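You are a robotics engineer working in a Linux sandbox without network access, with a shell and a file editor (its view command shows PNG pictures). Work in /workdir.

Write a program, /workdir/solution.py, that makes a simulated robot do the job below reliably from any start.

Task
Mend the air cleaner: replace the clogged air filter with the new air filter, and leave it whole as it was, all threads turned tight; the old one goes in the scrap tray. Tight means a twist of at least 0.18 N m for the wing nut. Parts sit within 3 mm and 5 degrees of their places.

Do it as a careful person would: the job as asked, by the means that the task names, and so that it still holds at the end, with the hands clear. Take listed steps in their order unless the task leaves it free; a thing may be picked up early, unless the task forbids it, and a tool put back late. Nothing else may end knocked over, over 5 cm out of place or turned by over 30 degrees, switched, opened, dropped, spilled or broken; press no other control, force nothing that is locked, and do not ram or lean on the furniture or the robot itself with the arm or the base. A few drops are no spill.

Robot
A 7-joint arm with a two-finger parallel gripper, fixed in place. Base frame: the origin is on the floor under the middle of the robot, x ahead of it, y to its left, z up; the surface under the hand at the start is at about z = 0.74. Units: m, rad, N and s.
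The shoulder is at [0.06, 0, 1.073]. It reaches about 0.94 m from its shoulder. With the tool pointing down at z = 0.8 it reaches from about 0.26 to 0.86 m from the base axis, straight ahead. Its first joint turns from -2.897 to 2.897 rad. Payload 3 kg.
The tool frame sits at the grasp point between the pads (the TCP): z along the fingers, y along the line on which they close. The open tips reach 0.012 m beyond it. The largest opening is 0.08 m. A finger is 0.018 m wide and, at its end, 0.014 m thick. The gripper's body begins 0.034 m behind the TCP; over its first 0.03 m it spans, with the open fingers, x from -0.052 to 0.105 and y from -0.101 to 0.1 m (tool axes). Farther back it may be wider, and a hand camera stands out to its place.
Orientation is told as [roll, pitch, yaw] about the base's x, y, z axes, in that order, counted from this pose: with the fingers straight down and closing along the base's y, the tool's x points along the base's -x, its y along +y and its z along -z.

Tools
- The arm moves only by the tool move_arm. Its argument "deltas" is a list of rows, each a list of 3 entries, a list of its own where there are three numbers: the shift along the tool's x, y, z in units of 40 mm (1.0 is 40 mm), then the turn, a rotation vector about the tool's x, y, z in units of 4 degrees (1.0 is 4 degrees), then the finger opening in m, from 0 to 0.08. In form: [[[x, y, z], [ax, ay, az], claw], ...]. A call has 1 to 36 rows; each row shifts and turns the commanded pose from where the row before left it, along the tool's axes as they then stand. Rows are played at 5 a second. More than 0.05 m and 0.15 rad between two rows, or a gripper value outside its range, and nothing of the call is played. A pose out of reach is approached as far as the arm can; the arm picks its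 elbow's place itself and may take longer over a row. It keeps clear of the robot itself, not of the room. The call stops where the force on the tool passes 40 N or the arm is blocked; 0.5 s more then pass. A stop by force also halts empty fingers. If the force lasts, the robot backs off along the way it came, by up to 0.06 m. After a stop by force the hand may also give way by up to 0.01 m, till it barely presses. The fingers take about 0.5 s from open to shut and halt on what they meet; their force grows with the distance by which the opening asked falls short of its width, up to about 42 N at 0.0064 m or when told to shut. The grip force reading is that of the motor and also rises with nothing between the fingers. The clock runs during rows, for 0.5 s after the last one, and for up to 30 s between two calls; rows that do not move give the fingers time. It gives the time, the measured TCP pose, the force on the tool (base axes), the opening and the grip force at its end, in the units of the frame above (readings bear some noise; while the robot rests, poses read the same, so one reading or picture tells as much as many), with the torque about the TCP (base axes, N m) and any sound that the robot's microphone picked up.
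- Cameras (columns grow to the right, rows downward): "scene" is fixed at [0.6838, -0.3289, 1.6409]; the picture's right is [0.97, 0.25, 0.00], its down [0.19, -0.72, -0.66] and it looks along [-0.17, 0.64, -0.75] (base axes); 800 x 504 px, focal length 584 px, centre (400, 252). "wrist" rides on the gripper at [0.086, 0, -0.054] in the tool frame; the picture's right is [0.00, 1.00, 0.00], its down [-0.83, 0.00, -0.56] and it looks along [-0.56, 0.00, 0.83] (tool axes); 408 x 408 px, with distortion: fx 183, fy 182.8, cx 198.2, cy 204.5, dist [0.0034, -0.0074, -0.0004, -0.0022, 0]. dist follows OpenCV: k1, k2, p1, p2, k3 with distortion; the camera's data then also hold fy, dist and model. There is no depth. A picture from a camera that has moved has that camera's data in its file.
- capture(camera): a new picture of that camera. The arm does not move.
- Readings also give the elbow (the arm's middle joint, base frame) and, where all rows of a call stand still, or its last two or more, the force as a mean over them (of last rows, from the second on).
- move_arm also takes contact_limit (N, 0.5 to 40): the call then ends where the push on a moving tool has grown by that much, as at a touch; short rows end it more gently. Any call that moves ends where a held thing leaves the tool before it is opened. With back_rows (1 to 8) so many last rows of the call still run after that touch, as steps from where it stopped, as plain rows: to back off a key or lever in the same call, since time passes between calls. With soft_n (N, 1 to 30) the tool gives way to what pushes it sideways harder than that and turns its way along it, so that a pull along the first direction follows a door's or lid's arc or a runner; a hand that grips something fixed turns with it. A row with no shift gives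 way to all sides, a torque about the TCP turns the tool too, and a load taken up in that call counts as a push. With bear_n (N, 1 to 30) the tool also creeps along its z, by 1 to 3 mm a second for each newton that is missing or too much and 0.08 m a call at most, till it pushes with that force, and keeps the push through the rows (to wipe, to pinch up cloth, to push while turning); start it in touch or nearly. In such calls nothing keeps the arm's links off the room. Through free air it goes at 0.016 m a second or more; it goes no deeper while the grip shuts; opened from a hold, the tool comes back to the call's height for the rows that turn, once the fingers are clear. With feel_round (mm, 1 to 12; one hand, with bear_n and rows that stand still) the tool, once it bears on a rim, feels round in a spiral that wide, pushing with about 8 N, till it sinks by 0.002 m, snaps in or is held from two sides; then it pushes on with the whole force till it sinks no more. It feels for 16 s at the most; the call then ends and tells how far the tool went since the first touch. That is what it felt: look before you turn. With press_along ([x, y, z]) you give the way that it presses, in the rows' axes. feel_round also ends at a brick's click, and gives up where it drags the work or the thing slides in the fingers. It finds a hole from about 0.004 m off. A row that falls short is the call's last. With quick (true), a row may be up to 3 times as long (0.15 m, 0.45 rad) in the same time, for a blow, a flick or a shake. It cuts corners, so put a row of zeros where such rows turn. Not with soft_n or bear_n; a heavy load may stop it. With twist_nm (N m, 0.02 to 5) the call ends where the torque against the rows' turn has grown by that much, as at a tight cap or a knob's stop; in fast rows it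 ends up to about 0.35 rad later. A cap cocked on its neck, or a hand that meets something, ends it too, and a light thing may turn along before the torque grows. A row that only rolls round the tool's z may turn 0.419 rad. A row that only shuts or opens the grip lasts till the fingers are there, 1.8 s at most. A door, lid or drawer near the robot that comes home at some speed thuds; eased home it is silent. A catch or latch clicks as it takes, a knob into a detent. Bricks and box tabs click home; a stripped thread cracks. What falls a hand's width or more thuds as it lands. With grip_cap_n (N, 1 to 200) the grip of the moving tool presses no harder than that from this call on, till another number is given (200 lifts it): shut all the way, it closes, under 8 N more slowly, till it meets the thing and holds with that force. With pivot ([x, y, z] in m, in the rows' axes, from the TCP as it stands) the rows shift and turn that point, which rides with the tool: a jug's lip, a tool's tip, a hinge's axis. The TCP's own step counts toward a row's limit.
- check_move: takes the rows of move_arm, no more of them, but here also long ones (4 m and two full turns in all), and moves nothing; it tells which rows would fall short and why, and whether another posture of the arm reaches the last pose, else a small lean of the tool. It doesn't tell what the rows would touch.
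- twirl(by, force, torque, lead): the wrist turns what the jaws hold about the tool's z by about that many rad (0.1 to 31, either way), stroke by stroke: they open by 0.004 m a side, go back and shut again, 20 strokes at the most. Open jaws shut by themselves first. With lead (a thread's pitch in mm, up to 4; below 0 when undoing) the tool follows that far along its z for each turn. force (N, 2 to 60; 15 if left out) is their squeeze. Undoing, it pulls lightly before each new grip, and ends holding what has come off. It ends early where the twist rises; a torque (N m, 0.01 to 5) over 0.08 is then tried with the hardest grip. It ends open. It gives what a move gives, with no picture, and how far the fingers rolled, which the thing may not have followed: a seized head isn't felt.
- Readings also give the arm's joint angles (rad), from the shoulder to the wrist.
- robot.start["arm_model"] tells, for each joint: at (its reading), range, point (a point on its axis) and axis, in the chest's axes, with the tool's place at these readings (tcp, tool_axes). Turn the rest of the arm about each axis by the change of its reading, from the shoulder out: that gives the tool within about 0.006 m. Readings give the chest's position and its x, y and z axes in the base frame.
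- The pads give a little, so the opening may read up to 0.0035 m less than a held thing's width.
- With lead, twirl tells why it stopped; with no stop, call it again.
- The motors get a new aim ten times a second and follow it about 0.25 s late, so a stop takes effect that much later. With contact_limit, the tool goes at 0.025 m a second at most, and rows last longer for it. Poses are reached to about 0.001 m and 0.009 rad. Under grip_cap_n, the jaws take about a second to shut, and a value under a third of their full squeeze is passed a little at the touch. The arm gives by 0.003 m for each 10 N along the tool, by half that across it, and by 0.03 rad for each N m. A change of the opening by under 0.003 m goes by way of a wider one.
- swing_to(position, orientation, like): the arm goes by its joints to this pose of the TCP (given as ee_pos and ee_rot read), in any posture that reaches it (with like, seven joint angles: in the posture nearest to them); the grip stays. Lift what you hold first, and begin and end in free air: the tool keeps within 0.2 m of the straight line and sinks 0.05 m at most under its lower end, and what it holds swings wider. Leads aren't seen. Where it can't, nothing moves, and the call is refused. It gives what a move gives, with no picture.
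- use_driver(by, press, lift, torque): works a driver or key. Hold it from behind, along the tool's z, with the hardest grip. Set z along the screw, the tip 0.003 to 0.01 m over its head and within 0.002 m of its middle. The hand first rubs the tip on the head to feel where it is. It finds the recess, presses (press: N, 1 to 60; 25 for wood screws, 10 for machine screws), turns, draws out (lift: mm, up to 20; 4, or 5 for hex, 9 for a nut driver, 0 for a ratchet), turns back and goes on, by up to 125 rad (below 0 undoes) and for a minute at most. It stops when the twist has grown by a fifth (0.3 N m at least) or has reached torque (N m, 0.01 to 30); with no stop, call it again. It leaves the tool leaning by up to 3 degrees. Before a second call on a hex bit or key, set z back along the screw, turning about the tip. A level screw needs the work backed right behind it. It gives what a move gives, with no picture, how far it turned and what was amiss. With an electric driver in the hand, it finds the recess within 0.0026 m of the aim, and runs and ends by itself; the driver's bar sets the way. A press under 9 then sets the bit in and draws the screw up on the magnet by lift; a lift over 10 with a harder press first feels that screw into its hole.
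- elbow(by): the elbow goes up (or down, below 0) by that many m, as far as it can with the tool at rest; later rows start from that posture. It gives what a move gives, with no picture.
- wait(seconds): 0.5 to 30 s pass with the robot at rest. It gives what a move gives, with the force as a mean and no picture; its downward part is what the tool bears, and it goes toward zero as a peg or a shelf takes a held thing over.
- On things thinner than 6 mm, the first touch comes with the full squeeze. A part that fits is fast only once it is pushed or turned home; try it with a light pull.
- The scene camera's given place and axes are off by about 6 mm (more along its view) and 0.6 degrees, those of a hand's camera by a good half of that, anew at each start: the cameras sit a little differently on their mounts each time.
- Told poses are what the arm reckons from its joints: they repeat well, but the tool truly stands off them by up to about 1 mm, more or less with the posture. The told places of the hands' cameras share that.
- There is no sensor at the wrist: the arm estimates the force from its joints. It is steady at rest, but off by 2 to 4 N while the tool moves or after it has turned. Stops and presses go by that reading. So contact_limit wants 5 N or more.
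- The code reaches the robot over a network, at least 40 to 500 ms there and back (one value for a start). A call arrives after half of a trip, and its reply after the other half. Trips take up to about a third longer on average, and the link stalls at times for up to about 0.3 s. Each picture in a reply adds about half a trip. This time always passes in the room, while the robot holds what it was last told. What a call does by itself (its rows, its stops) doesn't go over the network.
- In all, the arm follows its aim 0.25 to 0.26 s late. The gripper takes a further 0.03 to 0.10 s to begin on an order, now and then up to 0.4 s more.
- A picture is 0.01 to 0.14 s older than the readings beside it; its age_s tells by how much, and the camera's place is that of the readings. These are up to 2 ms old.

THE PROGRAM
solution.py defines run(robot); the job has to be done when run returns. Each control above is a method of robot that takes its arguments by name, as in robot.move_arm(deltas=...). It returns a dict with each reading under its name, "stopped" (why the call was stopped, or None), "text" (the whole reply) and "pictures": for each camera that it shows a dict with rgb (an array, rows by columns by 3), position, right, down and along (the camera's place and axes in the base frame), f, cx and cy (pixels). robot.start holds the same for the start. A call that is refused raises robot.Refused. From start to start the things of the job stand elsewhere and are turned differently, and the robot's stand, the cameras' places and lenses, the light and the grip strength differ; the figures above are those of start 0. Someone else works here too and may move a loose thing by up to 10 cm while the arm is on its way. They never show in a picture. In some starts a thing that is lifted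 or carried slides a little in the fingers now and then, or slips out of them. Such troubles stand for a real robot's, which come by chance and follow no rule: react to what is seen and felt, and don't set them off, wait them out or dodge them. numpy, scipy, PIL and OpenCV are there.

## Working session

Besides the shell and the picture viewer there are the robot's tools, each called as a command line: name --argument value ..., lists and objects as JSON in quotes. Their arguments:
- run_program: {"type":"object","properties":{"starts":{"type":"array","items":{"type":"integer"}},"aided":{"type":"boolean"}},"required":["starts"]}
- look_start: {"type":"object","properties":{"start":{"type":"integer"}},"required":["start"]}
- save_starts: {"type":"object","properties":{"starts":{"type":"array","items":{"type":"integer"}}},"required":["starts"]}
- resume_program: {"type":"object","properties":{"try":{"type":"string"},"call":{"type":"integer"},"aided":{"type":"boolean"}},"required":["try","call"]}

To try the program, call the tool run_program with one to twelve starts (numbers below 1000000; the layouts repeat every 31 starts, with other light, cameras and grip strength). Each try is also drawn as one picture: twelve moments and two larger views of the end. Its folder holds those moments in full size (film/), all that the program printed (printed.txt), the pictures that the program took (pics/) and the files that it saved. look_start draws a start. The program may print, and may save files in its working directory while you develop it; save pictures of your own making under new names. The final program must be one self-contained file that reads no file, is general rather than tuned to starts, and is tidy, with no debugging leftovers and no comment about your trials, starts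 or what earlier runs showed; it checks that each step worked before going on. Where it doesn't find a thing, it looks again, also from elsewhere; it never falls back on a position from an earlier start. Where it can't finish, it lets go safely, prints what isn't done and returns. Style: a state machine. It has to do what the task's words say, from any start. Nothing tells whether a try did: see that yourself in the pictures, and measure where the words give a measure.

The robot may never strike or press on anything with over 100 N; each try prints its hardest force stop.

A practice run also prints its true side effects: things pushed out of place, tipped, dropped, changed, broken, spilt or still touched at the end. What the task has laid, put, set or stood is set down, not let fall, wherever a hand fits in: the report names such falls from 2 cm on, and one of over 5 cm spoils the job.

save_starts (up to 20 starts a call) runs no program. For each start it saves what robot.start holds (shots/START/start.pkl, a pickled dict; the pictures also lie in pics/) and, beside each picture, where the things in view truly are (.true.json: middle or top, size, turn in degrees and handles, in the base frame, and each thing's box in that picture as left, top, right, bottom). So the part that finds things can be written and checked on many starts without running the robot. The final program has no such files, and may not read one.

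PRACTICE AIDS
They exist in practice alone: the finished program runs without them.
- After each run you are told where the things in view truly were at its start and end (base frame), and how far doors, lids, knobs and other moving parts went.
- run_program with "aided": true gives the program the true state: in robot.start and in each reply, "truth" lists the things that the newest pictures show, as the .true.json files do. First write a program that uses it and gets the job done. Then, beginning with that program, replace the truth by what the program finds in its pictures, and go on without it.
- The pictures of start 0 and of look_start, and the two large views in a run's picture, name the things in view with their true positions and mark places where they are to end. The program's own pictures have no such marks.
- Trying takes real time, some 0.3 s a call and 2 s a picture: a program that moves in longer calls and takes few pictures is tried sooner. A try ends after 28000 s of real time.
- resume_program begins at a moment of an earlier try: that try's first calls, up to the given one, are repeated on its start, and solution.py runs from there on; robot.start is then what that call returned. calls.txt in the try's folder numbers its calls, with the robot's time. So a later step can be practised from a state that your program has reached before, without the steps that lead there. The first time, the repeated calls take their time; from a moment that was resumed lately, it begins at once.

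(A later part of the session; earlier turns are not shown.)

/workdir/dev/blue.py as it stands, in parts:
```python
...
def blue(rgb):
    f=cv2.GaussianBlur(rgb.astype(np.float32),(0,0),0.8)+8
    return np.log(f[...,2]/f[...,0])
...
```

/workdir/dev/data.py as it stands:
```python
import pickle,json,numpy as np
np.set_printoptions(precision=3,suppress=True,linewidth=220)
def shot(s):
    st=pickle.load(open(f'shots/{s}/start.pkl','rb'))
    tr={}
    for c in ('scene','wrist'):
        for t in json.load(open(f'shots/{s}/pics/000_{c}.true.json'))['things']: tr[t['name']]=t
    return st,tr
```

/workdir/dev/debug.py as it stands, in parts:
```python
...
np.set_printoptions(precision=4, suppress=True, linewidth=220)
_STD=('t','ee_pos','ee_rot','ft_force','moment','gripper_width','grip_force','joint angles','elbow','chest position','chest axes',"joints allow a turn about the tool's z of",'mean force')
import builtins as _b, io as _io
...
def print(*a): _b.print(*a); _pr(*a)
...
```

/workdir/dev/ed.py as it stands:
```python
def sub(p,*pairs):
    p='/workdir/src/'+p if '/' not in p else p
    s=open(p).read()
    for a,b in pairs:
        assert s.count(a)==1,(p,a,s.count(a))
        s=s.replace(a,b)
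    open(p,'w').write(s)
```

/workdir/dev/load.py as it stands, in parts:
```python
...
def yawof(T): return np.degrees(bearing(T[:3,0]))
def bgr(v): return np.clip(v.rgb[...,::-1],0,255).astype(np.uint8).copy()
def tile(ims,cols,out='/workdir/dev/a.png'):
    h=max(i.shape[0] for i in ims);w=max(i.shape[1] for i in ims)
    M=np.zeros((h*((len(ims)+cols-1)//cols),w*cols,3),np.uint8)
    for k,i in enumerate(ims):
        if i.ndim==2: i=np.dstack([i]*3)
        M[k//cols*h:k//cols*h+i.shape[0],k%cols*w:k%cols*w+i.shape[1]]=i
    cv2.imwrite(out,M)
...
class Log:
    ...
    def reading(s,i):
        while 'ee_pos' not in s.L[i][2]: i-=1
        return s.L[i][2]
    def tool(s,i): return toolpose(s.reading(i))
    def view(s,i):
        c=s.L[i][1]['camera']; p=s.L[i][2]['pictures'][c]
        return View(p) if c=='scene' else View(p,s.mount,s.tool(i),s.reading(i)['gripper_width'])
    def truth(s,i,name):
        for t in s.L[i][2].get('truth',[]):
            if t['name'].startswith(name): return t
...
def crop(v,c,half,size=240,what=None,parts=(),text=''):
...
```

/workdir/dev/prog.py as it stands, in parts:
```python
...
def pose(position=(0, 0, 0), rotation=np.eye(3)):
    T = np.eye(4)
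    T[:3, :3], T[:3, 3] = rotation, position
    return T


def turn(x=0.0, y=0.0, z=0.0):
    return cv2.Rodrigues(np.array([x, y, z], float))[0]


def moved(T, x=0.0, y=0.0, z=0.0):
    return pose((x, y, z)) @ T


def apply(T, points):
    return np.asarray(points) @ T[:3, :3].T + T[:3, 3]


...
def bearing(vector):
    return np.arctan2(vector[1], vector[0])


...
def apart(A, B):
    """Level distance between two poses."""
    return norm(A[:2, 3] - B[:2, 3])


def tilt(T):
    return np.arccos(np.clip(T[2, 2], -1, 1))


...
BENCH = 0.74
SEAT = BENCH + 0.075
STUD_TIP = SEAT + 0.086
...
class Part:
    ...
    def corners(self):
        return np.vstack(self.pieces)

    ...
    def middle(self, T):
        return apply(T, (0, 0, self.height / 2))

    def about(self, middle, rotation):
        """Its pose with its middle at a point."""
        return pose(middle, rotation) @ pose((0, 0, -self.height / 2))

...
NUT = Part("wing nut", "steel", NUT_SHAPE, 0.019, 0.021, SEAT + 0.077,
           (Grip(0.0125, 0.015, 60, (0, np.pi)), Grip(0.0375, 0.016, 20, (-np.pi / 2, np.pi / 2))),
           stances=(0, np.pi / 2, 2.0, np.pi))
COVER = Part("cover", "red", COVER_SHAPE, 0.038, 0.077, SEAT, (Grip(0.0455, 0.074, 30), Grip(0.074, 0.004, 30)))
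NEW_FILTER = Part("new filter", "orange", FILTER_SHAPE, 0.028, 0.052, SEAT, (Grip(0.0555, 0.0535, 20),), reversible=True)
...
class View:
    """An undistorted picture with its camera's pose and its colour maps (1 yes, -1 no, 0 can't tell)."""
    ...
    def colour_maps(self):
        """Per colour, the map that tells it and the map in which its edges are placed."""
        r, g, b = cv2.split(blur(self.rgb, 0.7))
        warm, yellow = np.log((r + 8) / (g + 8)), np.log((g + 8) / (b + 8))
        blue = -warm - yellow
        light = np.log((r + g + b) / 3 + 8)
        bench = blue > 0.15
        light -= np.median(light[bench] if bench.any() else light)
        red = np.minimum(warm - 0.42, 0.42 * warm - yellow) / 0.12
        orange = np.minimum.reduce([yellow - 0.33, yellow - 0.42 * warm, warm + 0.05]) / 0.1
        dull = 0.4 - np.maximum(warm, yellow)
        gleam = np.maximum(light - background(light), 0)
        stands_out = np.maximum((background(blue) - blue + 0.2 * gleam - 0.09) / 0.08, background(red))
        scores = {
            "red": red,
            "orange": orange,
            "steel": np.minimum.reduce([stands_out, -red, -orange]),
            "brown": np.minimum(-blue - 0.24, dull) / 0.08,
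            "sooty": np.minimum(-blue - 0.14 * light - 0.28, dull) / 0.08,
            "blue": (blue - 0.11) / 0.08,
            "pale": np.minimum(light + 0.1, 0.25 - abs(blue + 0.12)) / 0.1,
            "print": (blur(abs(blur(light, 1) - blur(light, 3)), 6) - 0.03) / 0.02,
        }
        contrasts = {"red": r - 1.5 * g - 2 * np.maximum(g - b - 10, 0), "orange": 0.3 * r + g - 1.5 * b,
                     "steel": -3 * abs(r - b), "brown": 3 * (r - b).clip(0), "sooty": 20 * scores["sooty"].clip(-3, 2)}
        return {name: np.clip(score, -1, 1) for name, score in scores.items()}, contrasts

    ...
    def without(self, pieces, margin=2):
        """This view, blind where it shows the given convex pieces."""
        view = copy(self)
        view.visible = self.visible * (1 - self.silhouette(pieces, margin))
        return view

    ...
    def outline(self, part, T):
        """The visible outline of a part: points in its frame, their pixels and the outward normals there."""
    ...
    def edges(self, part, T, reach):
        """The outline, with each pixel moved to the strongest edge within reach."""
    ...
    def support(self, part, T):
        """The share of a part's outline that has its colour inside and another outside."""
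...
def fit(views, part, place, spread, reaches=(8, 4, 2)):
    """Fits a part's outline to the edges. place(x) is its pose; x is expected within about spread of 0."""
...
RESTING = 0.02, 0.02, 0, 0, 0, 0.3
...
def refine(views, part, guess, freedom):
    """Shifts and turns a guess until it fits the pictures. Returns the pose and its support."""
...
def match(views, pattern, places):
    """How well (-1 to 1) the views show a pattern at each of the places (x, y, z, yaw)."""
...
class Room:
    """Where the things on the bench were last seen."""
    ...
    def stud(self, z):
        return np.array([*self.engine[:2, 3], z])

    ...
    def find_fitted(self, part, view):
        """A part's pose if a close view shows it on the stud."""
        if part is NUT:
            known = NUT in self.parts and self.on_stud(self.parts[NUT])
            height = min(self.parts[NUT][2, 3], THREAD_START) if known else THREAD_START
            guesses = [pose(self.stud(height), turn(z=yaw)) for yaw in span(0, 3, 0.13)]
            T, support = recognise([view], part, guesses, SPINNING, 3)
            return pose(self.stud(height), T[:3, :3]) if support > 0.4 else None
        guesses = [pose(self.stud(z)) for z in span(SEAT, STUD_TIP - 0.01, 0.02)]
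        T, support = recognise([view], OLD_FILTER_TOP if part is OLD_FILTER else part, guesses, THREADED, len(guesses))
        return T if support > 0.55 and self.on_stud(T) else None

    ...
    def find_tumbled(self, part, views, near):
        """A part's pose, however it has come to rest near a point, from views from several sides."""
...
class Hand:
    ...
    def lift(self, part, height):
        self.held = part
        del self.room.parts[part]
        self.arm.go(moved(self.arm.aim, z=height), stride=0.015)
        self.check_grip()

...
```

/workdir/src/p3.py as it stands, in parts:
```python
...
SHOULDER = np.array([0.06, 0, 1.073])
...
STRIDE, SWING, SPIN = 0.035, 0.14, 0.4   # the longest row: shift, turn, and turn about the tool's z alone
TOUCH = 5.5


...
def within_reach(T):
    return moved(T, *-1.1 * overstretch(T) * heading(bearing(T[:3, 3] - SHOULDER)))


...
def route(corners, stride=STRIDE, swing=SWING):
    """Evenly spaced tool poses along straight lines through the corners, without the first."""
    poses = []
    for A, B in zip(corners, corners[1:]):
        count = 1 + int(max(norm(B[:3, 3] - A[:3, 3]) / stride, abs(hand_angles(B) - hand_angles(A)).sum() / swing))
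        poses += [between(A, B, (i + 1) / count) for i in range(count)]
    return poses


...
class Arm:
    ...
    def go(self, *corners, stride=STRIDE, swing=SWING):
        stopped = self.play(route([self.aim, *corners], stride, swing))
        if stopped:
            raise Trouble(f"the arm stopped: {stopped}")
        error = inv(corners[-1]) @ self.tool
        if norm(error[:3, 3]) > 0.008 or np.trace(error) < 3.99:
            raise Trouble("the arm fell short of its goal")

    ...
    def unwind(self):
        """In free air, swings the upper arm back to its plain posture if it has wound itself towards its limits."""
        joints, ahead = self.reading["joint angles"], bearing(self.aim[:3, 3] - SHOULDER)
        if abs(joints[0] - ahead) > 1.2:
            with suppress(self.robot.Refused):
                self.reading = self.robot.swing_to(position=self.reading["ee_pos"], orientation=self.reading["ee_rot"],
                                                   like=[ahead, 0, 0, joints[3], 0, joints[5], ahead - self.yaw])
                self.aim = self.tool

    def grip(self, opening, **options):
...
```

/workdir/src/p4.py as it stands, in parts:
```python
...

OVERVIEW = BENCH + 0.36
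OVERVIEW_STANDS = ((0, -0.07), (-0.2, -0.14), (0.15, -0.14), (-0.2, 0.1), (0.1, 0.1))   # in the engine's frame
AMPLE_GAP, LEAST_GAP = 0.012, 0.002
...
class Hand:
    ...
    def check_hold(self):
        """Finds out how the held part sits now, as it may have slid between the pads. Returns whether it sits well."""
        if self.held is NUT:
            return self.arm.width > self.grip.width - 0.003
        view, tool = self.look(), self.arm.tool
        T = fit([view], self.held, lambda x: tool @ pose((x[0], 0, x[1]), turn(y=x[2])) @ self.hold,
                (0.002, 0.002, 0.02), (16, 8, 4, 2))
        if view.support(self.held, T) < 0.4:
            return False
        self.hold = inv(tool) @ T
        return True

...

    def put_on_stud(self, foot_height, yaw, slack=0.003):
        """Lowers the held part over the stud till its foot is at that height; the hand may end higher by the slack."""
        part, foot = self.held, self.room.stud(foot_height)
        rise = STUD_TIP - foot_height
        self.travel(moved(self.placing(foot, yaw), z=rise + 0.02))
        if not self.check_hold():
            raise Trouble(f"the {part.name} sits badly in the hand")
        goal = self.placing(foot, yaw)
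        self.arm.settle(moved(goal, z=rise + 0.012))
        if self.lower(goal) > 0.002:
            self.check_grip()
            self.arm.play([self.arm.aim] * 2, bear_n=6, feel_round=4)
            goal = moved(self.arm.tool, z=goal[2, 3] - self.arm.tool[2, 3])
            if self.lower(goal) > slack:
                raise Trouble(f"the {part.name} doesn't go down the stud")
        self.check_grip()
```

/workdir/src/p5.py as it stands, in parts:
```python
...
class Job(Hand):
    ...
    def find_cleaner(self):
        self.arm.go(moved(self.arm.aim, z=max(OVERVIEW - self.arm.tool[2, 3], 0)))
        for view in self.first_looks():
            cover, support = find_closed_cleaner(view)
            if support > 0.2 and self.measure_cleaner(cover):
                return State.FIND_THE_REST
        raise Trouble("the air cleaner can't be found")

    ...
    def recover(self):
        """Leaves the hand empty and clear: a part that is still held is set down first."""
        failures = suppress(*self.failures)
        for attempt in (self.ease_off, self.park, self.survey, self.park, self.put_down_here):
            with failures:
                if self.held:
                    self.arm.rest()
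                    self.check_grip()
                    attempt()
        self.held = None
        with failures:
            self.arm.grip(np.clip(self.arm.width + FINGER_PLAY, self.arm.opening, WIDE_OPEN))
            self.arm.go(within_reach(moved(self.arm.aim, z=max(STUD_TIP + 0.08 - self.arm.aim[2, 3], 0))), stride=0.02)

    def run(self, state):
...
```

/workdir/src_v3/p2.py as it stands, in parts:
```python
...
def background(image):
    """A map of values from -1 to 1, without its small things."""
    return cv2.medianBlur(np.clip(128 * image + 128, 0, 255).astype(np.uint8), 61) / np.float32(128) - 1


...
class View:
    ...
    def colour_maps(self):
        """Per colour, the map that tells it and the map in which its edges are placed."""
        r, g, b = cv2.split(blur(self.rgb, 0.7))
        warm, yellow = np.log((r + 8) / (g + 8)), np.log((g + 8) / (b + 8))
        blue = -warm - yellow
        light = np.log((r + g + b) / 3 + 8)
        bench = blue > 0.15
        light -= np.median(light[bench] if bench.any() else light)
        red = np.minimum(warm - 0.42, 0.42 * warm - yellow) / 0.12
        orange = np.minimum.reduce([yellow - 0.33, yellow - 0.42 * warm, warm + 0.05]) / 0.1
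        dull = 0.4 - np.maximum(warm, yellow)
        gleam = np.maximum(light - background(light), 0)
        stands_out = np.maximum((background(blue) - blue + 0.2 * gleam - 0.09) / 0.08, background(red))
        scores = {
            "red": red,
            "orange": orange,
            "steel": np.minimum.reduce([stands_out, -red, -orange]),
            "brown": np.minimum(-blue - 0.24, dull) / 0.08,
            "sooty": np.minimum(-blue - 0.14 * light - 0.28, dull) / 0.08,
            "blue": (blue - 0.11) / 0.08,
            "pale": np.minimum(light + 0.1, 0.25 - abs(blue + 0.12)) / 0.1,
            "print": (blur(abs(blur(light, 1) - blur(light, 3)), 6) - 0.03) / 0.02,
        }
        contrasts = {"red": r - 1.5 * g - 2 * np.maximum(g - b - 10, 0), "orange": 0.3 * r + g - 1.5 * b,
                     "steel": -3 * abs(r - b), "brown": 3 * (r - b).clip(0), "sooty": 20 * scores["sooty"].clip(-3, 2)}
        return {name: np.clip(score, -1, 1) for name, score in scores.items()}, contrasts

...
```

```bash
cd /workdir; sed -i "s/'mean force')/'mean force','stops so far')/" dev/debug.py; for r in 48 51; do grep -B12 -A6 "go down the stud" runs/040_start$r/trace.txt | sed 's/clogged.*//; s/stopped in row/STOP/' | cut -c1-170; echo; done; cat > dev/t29.py <<'E'
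import pickle,glob,numpy as np
A=[]
for d in glob.glob('/workdir/runs/0[24]*'):
    try: L=pickle.load(open(d+'/log.pkl','rb'))
    except Exception: continue
    for n,k,o in L:
        if n=='move_arm':
            for s,r,c in k['deltas']:
                if np.linalg.norm(r)*np.radians(4)>.15:
                    A.append((np.linalg.norm(s)*40,np.linalg.norm(r[:2])*np.radians(4),'refused' in o))
A=np.array(A); print(A[A[:,2]==0].max(0),A[A[:,2]==1])
E
python dev/t29.py
```

```text
 lift(cover, 0.0200) -> None <[-0.0001  0.      0.0732] yaw 180.0 tilt 179.9> [0.0s]
   #171 t336 r11  [0.612, 0.3462, 0.9939] [0.0, -0.002, 0.789] F [1.4, -0.6, -1.1] Mz -0.09 w 0.0452 q7 -0.124
   #172 pic wrist new:[0.613, 0.347, 0.841]y-62.0t0 air:[0.612, 0.346, 0.959]y-45.0t0 wing:[0.543, 0.22, 0.75]y45.0t0 
 check_hold() -> True <[ 0.0011 -0.      0.0734] yaw -180.0 tilt 177.0> [0.1s]
   #173 t338 r1  [0.6107, 0.3449, 0.9867] [0.003, -0.049, 0.791] F [1.8, 0.8, 0.8] Mz 0.2 w 0.0452 q7 -0.136
   #174 t346 r35 {'contact_limit': 5.5} [0.6099, 0.3451, 0.9007] [0.002, -0.054, 0.791] F [-0.7, 1.2, -1.0] Mz -0.03 w 0.0452 q7 -0.098 STOP 31: the force on the tool cha
   #175 t347 r7 {'contact_limit': 5.5} [0.61, 0.3455, 0.9003] [0.002, -0.058, 0.791] F [0.3, 0.7, 1.4] Mz 0.13 w 0.0452 q7 -0.098 STOP 3: the force on the tool changed by
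 lower(<[0.6103 0.345  0.8884] yaw -134.8 tilt 177.0>) -> 0.0119  [0.0s]
   #176 t351 r2 {'bear_n': 6, 'feel_round': 4} [0.6112, 0.3466, 0.8919] [0.01, -0.053, 0.794] F [-0.7, -0.1, 1.9] Mz -0.09 w 0.0452 q7 -0.103 the tool went since the firs
   #177 t352 r4 {'contact_limit': 5.5} [0.6111, 0.3466, 0.8919] [0.01, -0.053, 0.794] F [-0.4, 1.5, 0.9] Mz 0.01 w 0.0452 q7 -0.103 STOP 3: the force on the tool changed 
   #178 t354 r4 {'contact_limit': 5.5} [0.6112, 0.3466, 0.8919] [0.01, -0.053, 0.794] F [-0.4, -0.5, 0.9] Mz 0.0 w 0.0452 q7 -0.103 STOP 3: the force on the tool changed 
 lower(<[0.6112 0.3466 0.8884] yaw -134.5 tilt 176.9>) -> 0.0035  [0.0s]
While trying to fit the cover: the cover doesn't go down the stud.
   #179 t355 r0 {'seconds': 0.5} [0.6112, 0.3466, 0.8919] [0.01, -0.053, 0.794] F [-0.5, -0.6, 0.4] Mz 0.0 w 0.0452 q7 -0.103
   #180 t357 r4 {'contact_limit': 12} [0.6112, 0.3467, 0.9061] [0.01, -0.051, 0.792] F [1.8, -1.2, -5.3] Mz -0.17 w 0.0452 q7 -0.11
   #181 t359 r0 {'seconds': 0.5} [0.6112, 0.3468, 0.906] [0.01, -0.051, 0.792] F [0.8, -1.1, -5.8] Mz -0.11 w 0.0452 q7 -0.11
 choose(<generator object Hand.placings at 0x7f58853ecf40>) -> (<[0.4548 0.3299 0.8134] yaw -134.8 tilt 177.0>, Grip(width=0.0455, height=0.074, squeeze=30, spins=(np.flo
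   #182 t362 r10  [0.4778, 0.3531, 0.9263] [0.0, 0.0, 0.789] F [0.4, -0.5, -0.8] Mz -0.06 w 0.0452 q7 0.005
   #183 pic wrist new:[0.613, 0.347, 0.841]y-62.0t0 air:[0.478, 0.353, 0.892]y-45.0t0 wing:[0.543, 0.22, 0.75]y45.0t0 

   #189 t299 r14  [0.238, 0.6766, 0.9949] [0.005, 0.0, 1.59] F [0.5, -1.2, -0.9] Mz -0.03 w 0.0451 q7 -0.176
   #190 pic wrist new:[0.238, 0.679, 0.841]y-19.0t0 air:[0.238, 0.677, 0.959]y-5.0t0 wing:[0.058, 0.518, 0.75]y91.0t0 
 check_hold() -> True <[-0.0004  0.      0.0747] yaw 180.0 tilt 178.1> [0.1s]
   #191 t300 r1  [0.2381, 0.6746, 0.9883] [0.0, -0.033, 1.583] F [0.7, -0.2, -0.8] Mz -0.07 w 0.0451 q7 -0.168
   #192 t301 r1  [0.2383, 0.6753, 0.9874] [0.0, -0.033, 1.583] F [1.1, -1.1, -0.7] Mz -0.13 w 0.0451 q7 -0.168
   #193 t308 r35 {'contact_limit': 5.5} [0.238, 0.6758, 0.9009] [0.0, -0.033, 1.583] F [-0.8, 0.3, -1.6] Mz -0.06 w 0.0451 q7 -0.155 STOP 31: the force on the tool change
   #194 t309 r6 {'contact_limit': 5.5} [0.2379, 0.6759, 0.9008] [0.0, -0.033, 1.592] F [-0.3, -0.9, 0.1] Mz 0.09 w 0.0451 q7 -0.164 STOP 3: the force on the tool changed 
 lower(<[0.238  0.6751 0.8897] yaw -89.1 tilt 178.1>) -> 0.0111  [0.0s]
   #195 t311 r2 {'bear_n': 6, 'feel_round': 4} [0.2373, 0.6765, 0.8932] [-0.002, -0.033, 1.592] F [0.7, 0.7, 1.1] Mz 0.09 w 0.0451 q7 -0.159 the tool went since the first
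   #196 t312 r4 {'contact_limit': 5.5} [0.2373, 0.6764, 0.8932] [-0.002, -0.033, 1.592] F [-0.4, -0.2, 0.7] Mz 0.0 w 0.0451 q7 -0.159 STOP 3: the force on the tool change
   #197 t314 r4 {'contact_limit': 5.5} [0.2372, 0.6764, 0.8932] [0.0, -0.033, 1.592] F [-0.4, 0.1, 0.7] Mz 0.02 w 0.0451 q7 -0.159 STOP 3: the force on the tool changed b
 lower(<[0.2373 0.6765 0.8897] yaw -88.8 tilt 178.1>) -> 0.0035  [0.0s]
While trying to fit the cover: the cover doesn't go down the stud.
   #198 t315 r0 {'seconds': 0.5} [0.2372, 0.6764, 0.8932] [0.0, -0.033, 1.592] F [-0.6, 0.4, 0.3] Mz 0.02 w 0.0451 q7 -0.159
   #199 t316 r4 {'contact_limit': 12} [0.2371, 0.6763, 0.9079] [0.0, -0.033, 1.592] F [0.1, -0.5, -1.8] Mz -0.15 w 0.0451 q7 -0.162
   #200 t317 r0 {'seconds': 0.5} [0.237, 0.6764, 0.9081] [0.0, -0.033, 1.592] F [0.0, -0.5, -1.7] Mz -0.16 w 0.0451 q7 -0.162
 choose(<generator object Hand.placings at 0x7f700e9e4f40>) -> (<[0.0182 0.7163 0.8147] yaw -89.1 tilt 178.1>, Grip(width=0.0455, height=0.074, squeeze=30, spins=(np.floa
   #201 t321 r13  [0.0178, 0.7495, 0.9263] [-0.003, -0.002, 1.59] F [-1.1, -0.7, -0.4] Mz 0.05 w 0.0447 q7 0.168
   #202 pic wrist new:[0.238, 0.679, 0.841]y-19.0t0 air:[0.018, 0.75, 0.889]y-8.0t0 wing:[0.058, 0.518, 0.75]y91.0t0 scrap:[0.274, 0.586, 0.756]y-22.0t0

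[1.34830914 0.00504034 0.        ] [[2.1936027  0.00361163 1.        ]]
```

```bash
cd /workdir; cat > dev/t30.py <<'E'
import pickle,glob,re,numpy as np
from scipy.spatial.transform import Rotation
np.set_printoptions(precision=1,suppress=True)
N={'new air filter':.026,'air cleaner cover':.0385,'clogged air filter':.026}
num=lambda s:[float(x) for x in re.findall(r'-?\d+\.\d*',s)]
rows=[]
for d in sorted(glob.glob('/workdir/runs/0[24][045]*')):
    L=pickle.load(open(d+'/log.pkl','rb')); prior=None
    for l in open(d+'/trace.txt'):
        m=re.match(r'\s+#(\d+) pic',l)
        if m: i=int(m.group(1))
        if l.startswith(' lift('): prior=num(l.split('->')[1]); nm=l[6:9]
        if l.startswith(' check_hold') and nm!='win':
            e=num(l.split('->')[1]); j=i
            while 'ee_pos' not in L[j][2]: j-=1
            r=L[j][2]; R=Rotation.from_euler('xyz',r['ee_rot']).as_matrix()@np.diag([-1,1,-1])
            for t in L[i][2].get('truth',[]):
                q=R.T@(np.array(t['centre'])-r['ee_pos'])
                if t['name'] in N and np.linalg.norm(q)<.06:
                    h=N[t['name']]
                    def mid(e): 
                        s=np.sin(np.radians(180-e[4])); return np.array([e[0]*1000,(e[2]-h)*1000,180-e[4]])
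                    rows.append((d[-11:],i,nm,mid(prior),mid(e),np.array([q[0]*1000,q[2]*1000,t['tilt']]),l.split()[2]))
            prior=e
print(len(rows))
for r in rows:
    if abs(r[3]-r[4]).max()>1.5 or abs(r[3]-r[5]).max()>1.9: print(*r)
for nm in ('cov','new','clo'):
    A=np.array([r[4]-r[3] for r in rows if r[2]==nm and abs(r[3]-r[5]).max()<1.9]); print(nm,len(A),A.mean(0),A.std(0))
E
python dev/t30.py
```

```text
Traceback (most recent call last):
  File "/workdir/dev/t30.py", line 18, in <module>
    q=R.T@(np.array(t['centre'])-r['ee_pos'])
                    ~^^^^^^^^^^
KeyError: 'centre'
```

```bash
cd /workdir; sed -i "s/np.array(t\['centre'\])/np.array(t.get('centre',[0,0,0]))/" dev/t30.py; python dev/t30.py
```

```text
96
/020_start4 22 cov [ 73.3 -25.3  82.6] [ 74.  -23.5  81.1] [34.8  9.3 82. ] True
024_start17 166 cov [ 0.1 36.   0. ] [ 0.3 35.1  1.7] [ 0.3 35.8  1. ] True
040_start44 120 cov [-0.3 35.1  0.3] [-0.6 37.6  0.9] [ 0.4 37.1  0. ] True
040_start48 121 cov [ 0.2 35.5  0.1] [ 1.9 36.   3.8] [ 1.7 35.1  0. ] True
040_start48 172 cov [-0.1 34.7  0.1] [ 1.1 34.9  3. ] [ 0.2 34.9  0. ] True
040_start48 184 cov [ 1.1 34.9  3. ] [ 0.1 34.2  1.6] [-0.1 34.3  0. ] True
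040_start48 199 cov [ 0.5 35.9  0.2] [ 1.6 35.4  3. ] [ 1.1 35.6  0. ] True
040_start49 135 cov [-0.5 35.8  0. ] [-2.3 35.9  0. ] [-1.  34.9  3. ] True
040_start51 190 cov [-0.8 35.4  0.2] [-0.4 36.2  1.9] [-0.4 35.9  0. ] True
040_start51 203 cov [-0.4 36.2  1.9] [ 0.2 37.2  1.7] [-0.4 37.3  0. ] True
040_start51 218 cov [ 0.  35.4  0.1] [ 0.5 35.7  2. ] [-0.3 35.1  0. ] True
040_start52 118 cov [-0.3 36.   0.1] [ 0.7 34.   1.2] [-0.  35.8  0. ] True
cov 61 [0.3 0.2 0.7] [0.4 0.6 0.8]
new 30 [-0.   0.1  0.4] [0.6 0.4 0.3]
clo 0 nan nan/workdir/dev/t30.py:29: RuntimeWarning: Mean of empty slice.
  A=np.array([r[4]-r[3] for r in rows if r[2]==nm and abs(r[3]-r[5]).max()<1.9]); print(nm,len(A),A.mean(0),A.std(0))
numpy/_core/_methods.py:144: RuntimeWarning: invalid value encountered in scalar divide
  ret = ret.dtype.type(ret / rcount)
numpy/_core/_methods.py:222: RuntimeWarning: Degrees of freedom <= 0 for slice
  ret = _var(a, axis=axis, dtype=dtype, out=out, ddof=ddof,
numpy/_core/_methods.py:180: RuntimeWarning: invalid value encountered in divide
  arrmean = um.true_divide(arrmean, div, out=arrmean,
numpy/_core/_methods.py:214: RuntimeWarning: invalid value encountered in scalar divide
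  ret = ret.dtype.type(ret / rcount)
```

```bash
cd /workdir/dev; cat > t31.py <<'E'
from load import *
ims=[]
for n,i in (('040_start48',172),('040_start51',190),('040_start52',118)):
    L=Log(n); v=L.view(i); tool=L.tool(i); hold=pose((0,0,.0735),turn(y=np.pi))
    for sp in (0.02,0.005,0.002,0):
        T=fit([v],COVER,lambda x: tool@pose((x[0],0,x[1]),turn(y=x[2]))@hold,(.002,.002,sp),(16,8,4,2))
        H=inv(tool)@T; print(n,sp,(H[:3,3]*1000).round(1),np.degrees(np.pi-tilt(H)).round(1),v.support(COVER,T).round(2))
    im=bgr(v); im=cv2.resize(im,None,fx=1.5,fy=1.5)
    for p in v.outline(COVER,tool@hold)[1]: cv2.circle(im,tuple((p*1.5).round().astype(int)),0,(0,255,0),-1)
    for p in v.edges(COVER,tool@hold,8)[1]: cv2.circle(im,tuple((p*1.5).round().astype(int)),0,(0,255,255),-1)
    ims.append(im[200:,100:500])
tile(ims,3)
E
OMP_NUM_THREADS=1 python t31.py
```

```text
040_start48 0.02 [ 1.  -0.  73.4] 2.9 0.67
040_start48 0.005 [ 0.7  0.  73.5] 2.2 0.69
040_start48 0.002 [ 0.3  0.  73.4] 1.1 0.69
040_start48 0 [ 0.1 -0.  73.3] 0.0 0.71
040_start51 0.02 [-0.4  0.  74.7] 1.8 0.7
040_start51 0.005 [-0.6  0.  74.6] 1.2 0.7
040_start51 0.002 [-1.  -0.  74.6] 0.1 0.69
040_start51 0 [-0.9 -0.  74.5] 0.0 0.69
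040_start52 0.02 [ 0.7  0.  72.6] 1.1 0.67
040_start52 0.005 [ 1.  -0.  72.7] 0.2 0.69
040_start52 0.002 [ 1.  -0.  72.7] 0.0 0.68
040_start52 0 [ 1.1  0.  72.7] 0.0 0.68
```

View /workdir/dev/a.png

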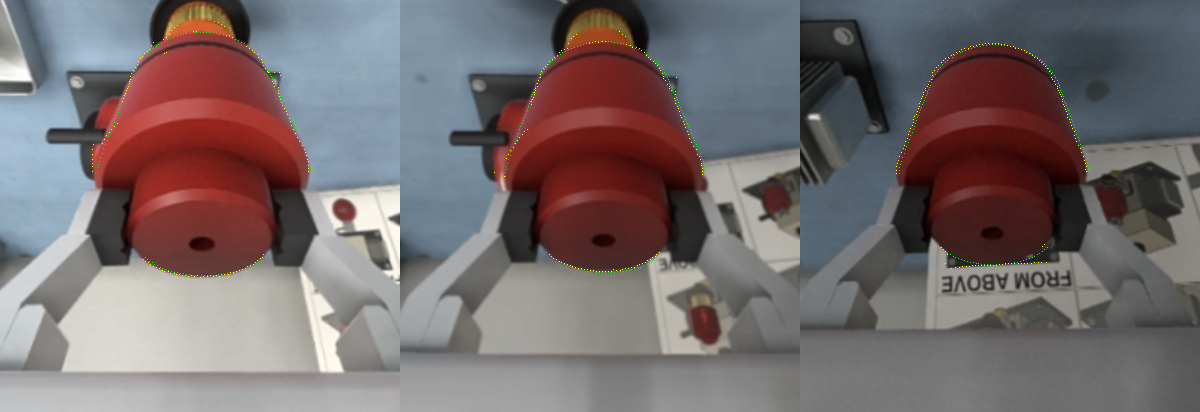

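```bash
cd /workdir/dev; cat > t32.py <<'E'
from load import *
import re
np.set_printoptions(precision=1,suppress=True)
num=lambda s:[float(x) for x in re.findall(r'-?\d+\.\d*',s)]
S=[]
for d in sorted(glob.glob('/workdir/runs/040*')+glob.glob('/workdir/runs/024*')):
    if '45' in d: continue
    L=Log(d.split('/')[-1])
    for l in open(d+'/trace.txt'):
        m=re.match(r'\s+#(\d+) pic',l)
        if m: i=int(m.group(1))
        if l.startswith(' lift('): prior=num(l.split('->')[1]); nm=l[6:9]
        if l.startswith(' check_hold') and nm=='cov':
            t=L.truth(i,'air cleaner cover'); tool=L.tool(i); v=L.view(i)
            hold=pose((prior[0],0,prior[2]),turn(y=np.pi)); q=apply(inv(tool),t['centre'])
            row=[]
            for vv,sp in ((v,.02),*((v.without([apply(pose((*L.engine[:2,3],SEAT)),NEW_FILTER.corners)]),sp) for sp in (.02,.005,0))):
                T=fit([vv],COVER,lambda x: tool@pose((x[0],0,x[1]),turn(y=x[2]))@hold,(.002,.002,sp),(16,8,4,2)); H=inv(tool)@T
                row.append([*((COVER.middle(H)-q)[[0,2]]*1000),np.degrees(np.arctan2(H[0,2],-H[2,2])),vv.support(COVER,T)*10])
            S.append(row)
S=np.array(S); print(len(S)); print(S.mean(0)); print(S.std(0)); print(abs(S).max(0)); print(S.min(0)[:,3])
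E
OMP_NUM_THREADS=1 python t32.py
```

```text
50
[[-0.5  0.2 -0.4  8.4]
 [-0.6  0.3 -0.2  8.4]
 [-0.6  0.3 -0.2  8.4]
 [-0.6  0.3  0.   8.4]]
[[0.8 0.5 1.1 1.1]
 [0.8 0.5 1.  1.2]
 [0.7 0.5 0.5 1.2]
 [0.6 0.5 0.  1.2]]
[[ 2.3  1.6  3.9 10. ]
 [ 2.3  1.6  3.9 10. ]
 [ 2.1  1.7  3.  10. ]
 [ 1.9  1.6  0.  10. ]]
[5.9 5.2 5.3 5.3]
```

```bash
cd /workdir/dev; cat > e41.py <<'E'
from ed import sub
sub('p3.py',('''        """In free air, swings the upper arm back to its plain posture if it has wound itself towards its limits."""
        joints, ahead = self.reading["joint angles"], bearing(self.aim[:3, 3] - SHOULDER)
        if abs(joints[0] - ahead) > 1.2:
            with suppress(self.robot.Refused):
                self.reading = self.robot.swing_to(position=self.reading["ee_pos"], orientation=self.reading["ee_rot"],
                                                   like=[ahead, 0, 0, joints[3], 0, joints[5], ahead - self.yaw])
                self.aim = self.tool
''','''        """High in free air, swings the arm back to its plain posture if it has wound itself towards its limits."""
        joints, position = self.reading["joint angles"], self.reading["ee_pos"]
        ahead = float(bearing(position - SHOULDER))
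        if position[2] > OVERVIEW - 0.02 and (abs(joints[0] - ahead) > 0.6 or abs(joints[6]) > 1.5):
            with suppress(self.robot.Refused):
                self.reading = self.robot.swing_to(position=position, orientation=[0, 0, ahead],
                                                   like=[ahead, 0, 0, joints[3], 0, joints[5], 0])
                self.aim = self.tool

    def rise(self):
        self.go(within_reach(moved(self.aim, z=max(OVERVIEW - self.aim[2, 3], 0))), stride=0.02)
        self.unwind()
'''),
('''TOUCH = 5.5
''','''SPIN_STRIDE = 0.0015                     # the shift that a row with such a turn may have
OVERVIEW = BENCH + 0.36                  # the tool clears everything at this height
TOUCH = 5.5
'''),
('''    poses = []
    for A, B in zip(corners, corners[1:]):''','''    poses, stride = [], stride if swing <= SWING else SPIN_STRIDE
    for A, B in zip(corners, corners[1:]):'''))
sub('p4.py',('''OVERVIEW = BENCH + 0.36
''',''),
('''        T = fit([view], self.held, lambda x: tool @ pose((x[0], 0, x[1]), turn(y=x[2])) @ self.hold,
                (0.002, 0.002, 0.02), (16, 8, 4, 2))
''','''        T = fit([view], self.held, lambda shift: tool @ moved(self.hold, *shift), (0.002, 0, 0.002), (16, 8, 4, 2))
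'''),('slack=0.003','slack=0.005'))
sub('p5.py',('''        self.arm.go(moved(self.arm.aim, z=max(OVERVIEW - self.arm.tool[2, 3], 0)))
''','''        self.arm.rise()
'''),
('''            self.arm.go(within_reach(moved(self.arm.aim, z=max(STUD_TIP + 0.08 - self.arm.aim[2, 3], 0))), stride=0.02)
''','''            self.arm.rise()
'''))
E
python e41.py; OMP_NUM_THREADS=1 python t21.py
```

```text
(no output)
```

View /workdir/dev/a.png

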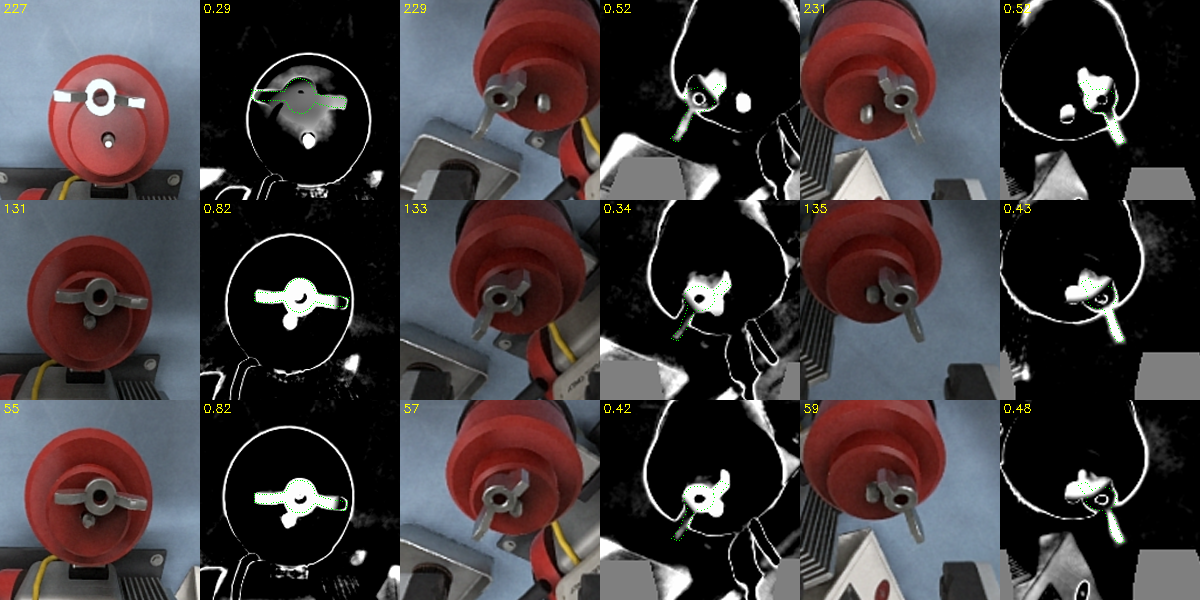

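```bash
cd /workdir/dev; cat > t33.py <<'E'
from load import *
D=[]
names=[d.split('/')[-1] for d in sorted(glob.glob('/workdir/runs/040*')+glob.glob('/workdir/runs/02[45]*')+glob.glob('/workdir/runs/01[02]*')) if 'start45' not in d]+['035_start10:012_start10','028_start29:025_start29','033_start10:012_start10','034_start10:012_start10']
for n in names:
    try: L=Log(n)
    except Exception as e: print(n,e); continue
    seen=[]
    for i in L.wrist[6:]:
        t=L.truth(i,'wing')
        if not t or L.reading(i)['grip_force']>5: continue
        c=np.array(t['centre']); q=apply(inv(L.tool(i)),c); d=norm(q)
        r=norm(c[:2]-L.engine[:2,3])
        kind=('stud' if r<.004 else 'knob' if c[2]>.85 else 'bench') if d<.085 else 'over' if L.tool(i)[2,3]>1.09 and c[2]<.8 else None
        if kind is None or any(norm(np.r_[c,q]-s)<.002 for s in seen): continue
        seen.append(np.r_[c,q]); p=L.L[i][2]['pictures']['wrist']
        D.append((kind,n,i,(p,L.mount,L.tool(i),L.reading(i)['gripper_width']),t,L.engine))
pickle.dump(D,open('nutviews.pkl','wb'))
import collections; print(collections.Counter(d[0] for d in D))
E
OMP_NUM_THREADS=1 python t33.py
cat > t34.py <<'E'
from load import *
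np.set_printoptions(precision=2,suppress=True,linewidth=200)
D=pickle.load(open('nutviews.pkl','rb')); R={}
for kind,n,i,a,t,E in D:
    v=View(*a); c=np.array(t['centre'])
    best=0
    for sg in ((1,) if t['tilt']<5 else (1,-1)):
        T=NUT.about(c+(0,0,.0005*(kind=='stud')),turn(z=np.radians(t['yaw']))@turn(x=sg*np.radians(t['tilt'])))
        best=max(best,refine([v],NUT,T,RESTING)[1])
    R.setdefault(kind,[]).append((best,n[:11],i))
for k,r in R.items():
    s=np.array([x[0] for x in r]); print(k,len(s),s.mean().round(3),np.percentile(s,[0,5,10,25,50]),[(x[1],x[2]) for x in sorted(r)[:3]])
E
OMP_NUM_THREADS=1 python t34.py
```

```text
Counter({'over': 133, 'bench': 126, 'stud': 97, 'knob': 14})
stud 97 0.9 [0.08 0.7  0.82 0.9  0.95] [('012_start5', 274), ('012_start21', 283), ('040_start51', 361)]
over 133 0.625 [0.   0.   0.   0.45 0.66] [('010_start21', 216), ('010_start21', 222), ('010_start21', 243)]
bench 126 0.896 [0.37 0.6  0.79 0.87 0.94] [('028_start29', 158), ('034_start10', 275), ('034_start10', 278)]
knob 14 0.305 [0.   0.02 0.04 0.16 0.37] [('028_start29', 160), ('028_start29', 152), ('028_start29', 172)]
```

```bash
cd /workdir/dev; cp ../src/p2.py /tmp/p2.py; cat > e42.py <<'E'
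from ed import sub
import sys,shutil
shutil.copy('/tmp/p2.py','/workdir/src/p2.py')
a,b=sys.argv[1:3]
sub('p2.py',('''        stands_out = np.maximum((background(blue) - blue + 0.2 * gleam - 0.09) / 0.08, background(red))
''',f'''        ground = background(np.where(warm > 0.25, np.median(blue[bench]) if bench.any() else 0.3, blue))
        stands_out = (ground - blue + 0.2 * gleam - 0.09) / 0.08
'''),('np.minimum.reduce([stands_out, -red, -orange])',f'np.minimum.reduce([stands_out, ({a} - warm) / {b}, -orange])'))
E
for p in "0.42 0.12" "0.3 0.1" "0.22 0.1"; do python e42.py $p; echo $p; OMP_NUM_THREADS=1 python t34.py; done
```

```text
0.42 0.12
stud 97 0.953 [0.38 0.86 0.95 0.97 0.98] [('040_start51', 361), ('012_start5', 274), ('040_start52', 275)]
over 133 0.625 [0.   0.   0.   0.45 0.66] [('010_start21', 216), ('010_start21', 222), ('010_start21', 243)]
bench 126 0.896 [0.37 0.6  0.79 0.87 0.94] [('028_start29', 158), ('034_start10', 278), ('034_start10', 275)]
knob 14 0.411 [0.   0.02 0.05 0.16 0.45] [('028_start29', 160), ('028_start29', 152), ('028_start29', 172)]
0.3 0.1
stud 97 0.959 [0.4  0.89 0.95 0.98 0.99] [('012_start5', 274), ('040_start51', 361), ('040_start52', 275)]
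over 133 0.625 [0.   0.   0.   0.45 0.66] [('010_start21', 216), ('010_start21', 222), ('010_start21', 243)]
bench 126 0.896 [0.37 0.6  0.79 0.87 0.94] [('028_start29', 158), ('034_start10', 278), ('034_start10', 275)]
knob 14 0.451 [0.   0.02 0.05 0.16 0.45] [('028_start29', 160), ('028_start29', 152), ('028_start29', 172)]
0.22 0.1
stud 97 0.961 [0.38 0.87 0.96 0.98 0.99] [('012_start5', 274), ('040_start51', 361), ('040_start52', 275)]
over 133 0.625 [0.   0.   0.   0.45 0.66] [('010_start21', 216), ('010_start21', 222), ('010_start21', 243)]
bench 126 0.896 [0.37 0.6  0.78 0.87 0.94] [('028_start29', 158), ('034_start10', 278), ('034_start10', 275)]
knob 14 0.462 [0.   0.02 0.05 0.16 0.44] [('028_start29', 160), ('028_start29', 152), ('028_start29', 172)]
```

```bash
cd /workdir/dev; python e42.py 0.25 0.1; cat > t35.py <<'E'
from load import *
np.set_printoptions(precision=3,suppress=True,linewidth=200)
import prog
D=[d for d in pickle.load(open('nutviews.pkl','rb')) if d[0]=='knob']; ims=[]
for kind,n,i,a,t,E in D:
    v=View(*a); c=np.array(t['centre'])
    ims+=[crop(v,c,.04,150,text=f"{n[:3]} {i} t{t['tilt']}"),crop(v,c,.04,150,what='steel')]
tile(ims,8)
r0=prog.recognise
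def rec(*a):
    r=r0(*a); print('   ',r[0] is not None and (NUT.middle(r[0]),yawof(r[0]).round(),np.degrees(tilt(r[0])).round()),round(r[1],2)); return r
prog.recognise=rec
for L,I in ((Log('035_start10:012_start10'),(227,229,231)),(Log('028_start29:025_start29'),(131,133,135)),(Log('033_start10:012_start10'),(55,57,59)),(Log('028_start29:025_start29'),(170,172,174))):
    room=Room(); room.engine=L.engine; room.parts={COVER:pose(room.stud(SEAT))}
    t=L.truth(I[0],'wing'); print(t['centre'],t['yaw'],t['tilt'])
    V=[L.view(i) for i in I]; room.find_fitted(NUT,V[0]); room.find_tumbled(NUT,V,room.stud(.9025))
E
OMP_NUM_THREADS=1 python t35.py
```

```text
[0.557, -0.241, 0.903] 87.0 0
    (array([ 0.577, -0.238,  0.908]), np.float64(-2.0), np.float64(0.0)) 0.07
    (array([ 0.556, -0.241,  0.904]), np.float64(86.0), np.float64(3.0)) 0.81
    (array([ 0.547, -0.445,  0.75 ]), np.float64(55.0), np.float64(0.0)) 0.85
    (array([ 0.548, -0.44 ,  0.747]), np.float64(-102.0), np.float64(90.0)) 0.34
    (array([ 0.547, -0.447,  0.75 ]), np.float64(70.0), np.float64(0.0)) 0.25
    (array([ 0.547, -0.444,  0.747]), np.float64(-122.0), np.float64(90.0)) 0.08
    (array([ 0.545, -0.444,  0.746]), np.float64(-134.0), np.float64(115.0)) 0.08
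    (array([ 0.546, -0.446,  0.751]), np.float64(31.0), np.float64(180.0)) 0.17
[0.6, 0.342, 0.903] 131.0 0
    (array([0.609, 0.348, 0.908]), np.float64(56.0), np.float64(0.0)) 0.22
    (array([0.6  , 0.34 , 0.907]), np.float64(129.0), np.float64(13.0)) 0.69
    (array([0.736, 0.176, 0.75 ]), np.float64(97.0), np.float64(0.0)) 0.71
    (array([0.734, 0.178, 0.747]), np.float64(-68.0), np.float64(90.0)) 0.34
    (array([0.739, 0.173, 0.75 ]), np.float64(117.0), np.float64(0.0)) 0.26
    (array([0.738, 0.169, 0.747]), np.float64(-83.0), np.float64(90.0)) 0.1
    (array([0.734, 0.176, 0.746]), np.float64(-81.0), np.float64(115.0)) 0.1
    (array([0.733, 0.18 , 0.751]), np.float64(122.0), np.float64(180.0)) 0.2
[0.566, -0.232, 0.903] 87.0 0
    (array([ 0.576, -0.237,  0.908]), np.float64(0.0), np.float64(0.0)) 0.2
    (array([ 0.565, -0.232,  0.903]), np.float64(-93.0), np.float64(3.0)) 0.86
    (array([ 0.546, -0.443,  0.75 ]), np.float64(48.0), np.float64(0.0)) 0.68
    (array([ 0.548, -0.44 ,  0.747]), np.float64(-105.0), np.float64(90.0)) 0.33
    (array([ 0.547, -0.448,  0.75 ]), np.float64(64.0), np.float64(0.0)) 0.26
    (array([ 0.547, -0.438,  0.747]), np.float64(-80.0), np.float64(90.0)) 0.11
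    (array([ 0.547, -0.443,  0.746]), np.float64(-106.0), np.float64(115.0)) 0.09
    (array([ 0.546, -0.442,  0.751]), np.float64(32.0), np.float64(180.0)) 0.19
[0.396, 0.295, 0.806] -166.0 1Traceback (most recent call last):
  File "/workdir/dev/t35.py", line 16, in <module>
    V=[L.view(i) for i in I]; room.find_fitted(NUT,V[0]); room.find_tumbled(NUT,V,room.stud(.9025))
       ~~~~~~^^^
  File "/workdir/dev/load.py", line 46, in view
    c=s.L[i][1]['camera']; p=s.L[i][2]['pictures'][c]
      ~~~~~~~~~^^^^^^^^^^
KeyError: 'camera'
```

```bash
cd /workdir/dev; python - <<'E'
from ed import sub
sub('p2.py',('''        bench = blue > 0.15
        light -= np.median(light[bench] if bench.any() else light)
''','''        bench = blue >= min(0.15, blue.max())
        light -= np.median(light[bench])
'''),('np.median(blue[bench]) if bench.any() else 0.3','np.median(blue[bench])'))
sub('p3.py',('if support > 0.4 else None','if support > 0.5 else None'))
E
cat > t36.py <<'E'
from load import *
import prog,re
r0=prog.recognise; got=[]
def rec(*a):
    r=r0(*a); got.append(round(float(r[1]),2)); return r
prog.recognise=rec
for n in ('025_start29','025_start30','010_start21','012_start4','034_start10:012_start10','033_start10:012_start10','028_start29:025_start29'):
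    L=Log(n); room=Room(); room.engine=L.engine; room.parts={COVER:pose(room.stud(SEAT))}; k=0
    for a,b,c in zip(L.wrist[6:],L.wrist[7:],L.wrist[8:]):
        if apart(L.tool(b),L.engine)<.004 and apart(L.tool(c),L.engine)<.004 and L.tool(b)[2,3]<.97 and L.reading(b)['grip_force']<5 and k<2:
            V=[L.view(i) for i in (a,b,c)]; got.clear(); room.find_fitted(NUT,V[0]); room.find_tumbled(NUT,V,room.stud(.9025)); t=L.truth(a,'wing'); print(n,a,got[:2],t and t['centre']); k+=1
E
OMP_NUM_THREADS=1 python t36.py; ./build.sh dev
```

```text
034_start10:012_start10 31 [0.0, 0.25] [0.29, -0.301, 0.746]
034_start10:012_start10 60 [0.0, 0.27] [0.29, -0.301, 0.746]
033_start10:012_start10 55 [0.2, 0.86] [0.566, -0.232, 0.903]
028_start29:025_start29 131 [0.22, 0.69] [0.6, 0.342, 0.903]
028_start29:025_start29 160 [0.0, 0.29] [0.659, 0.394, 0.959]
1477 solution.py
```

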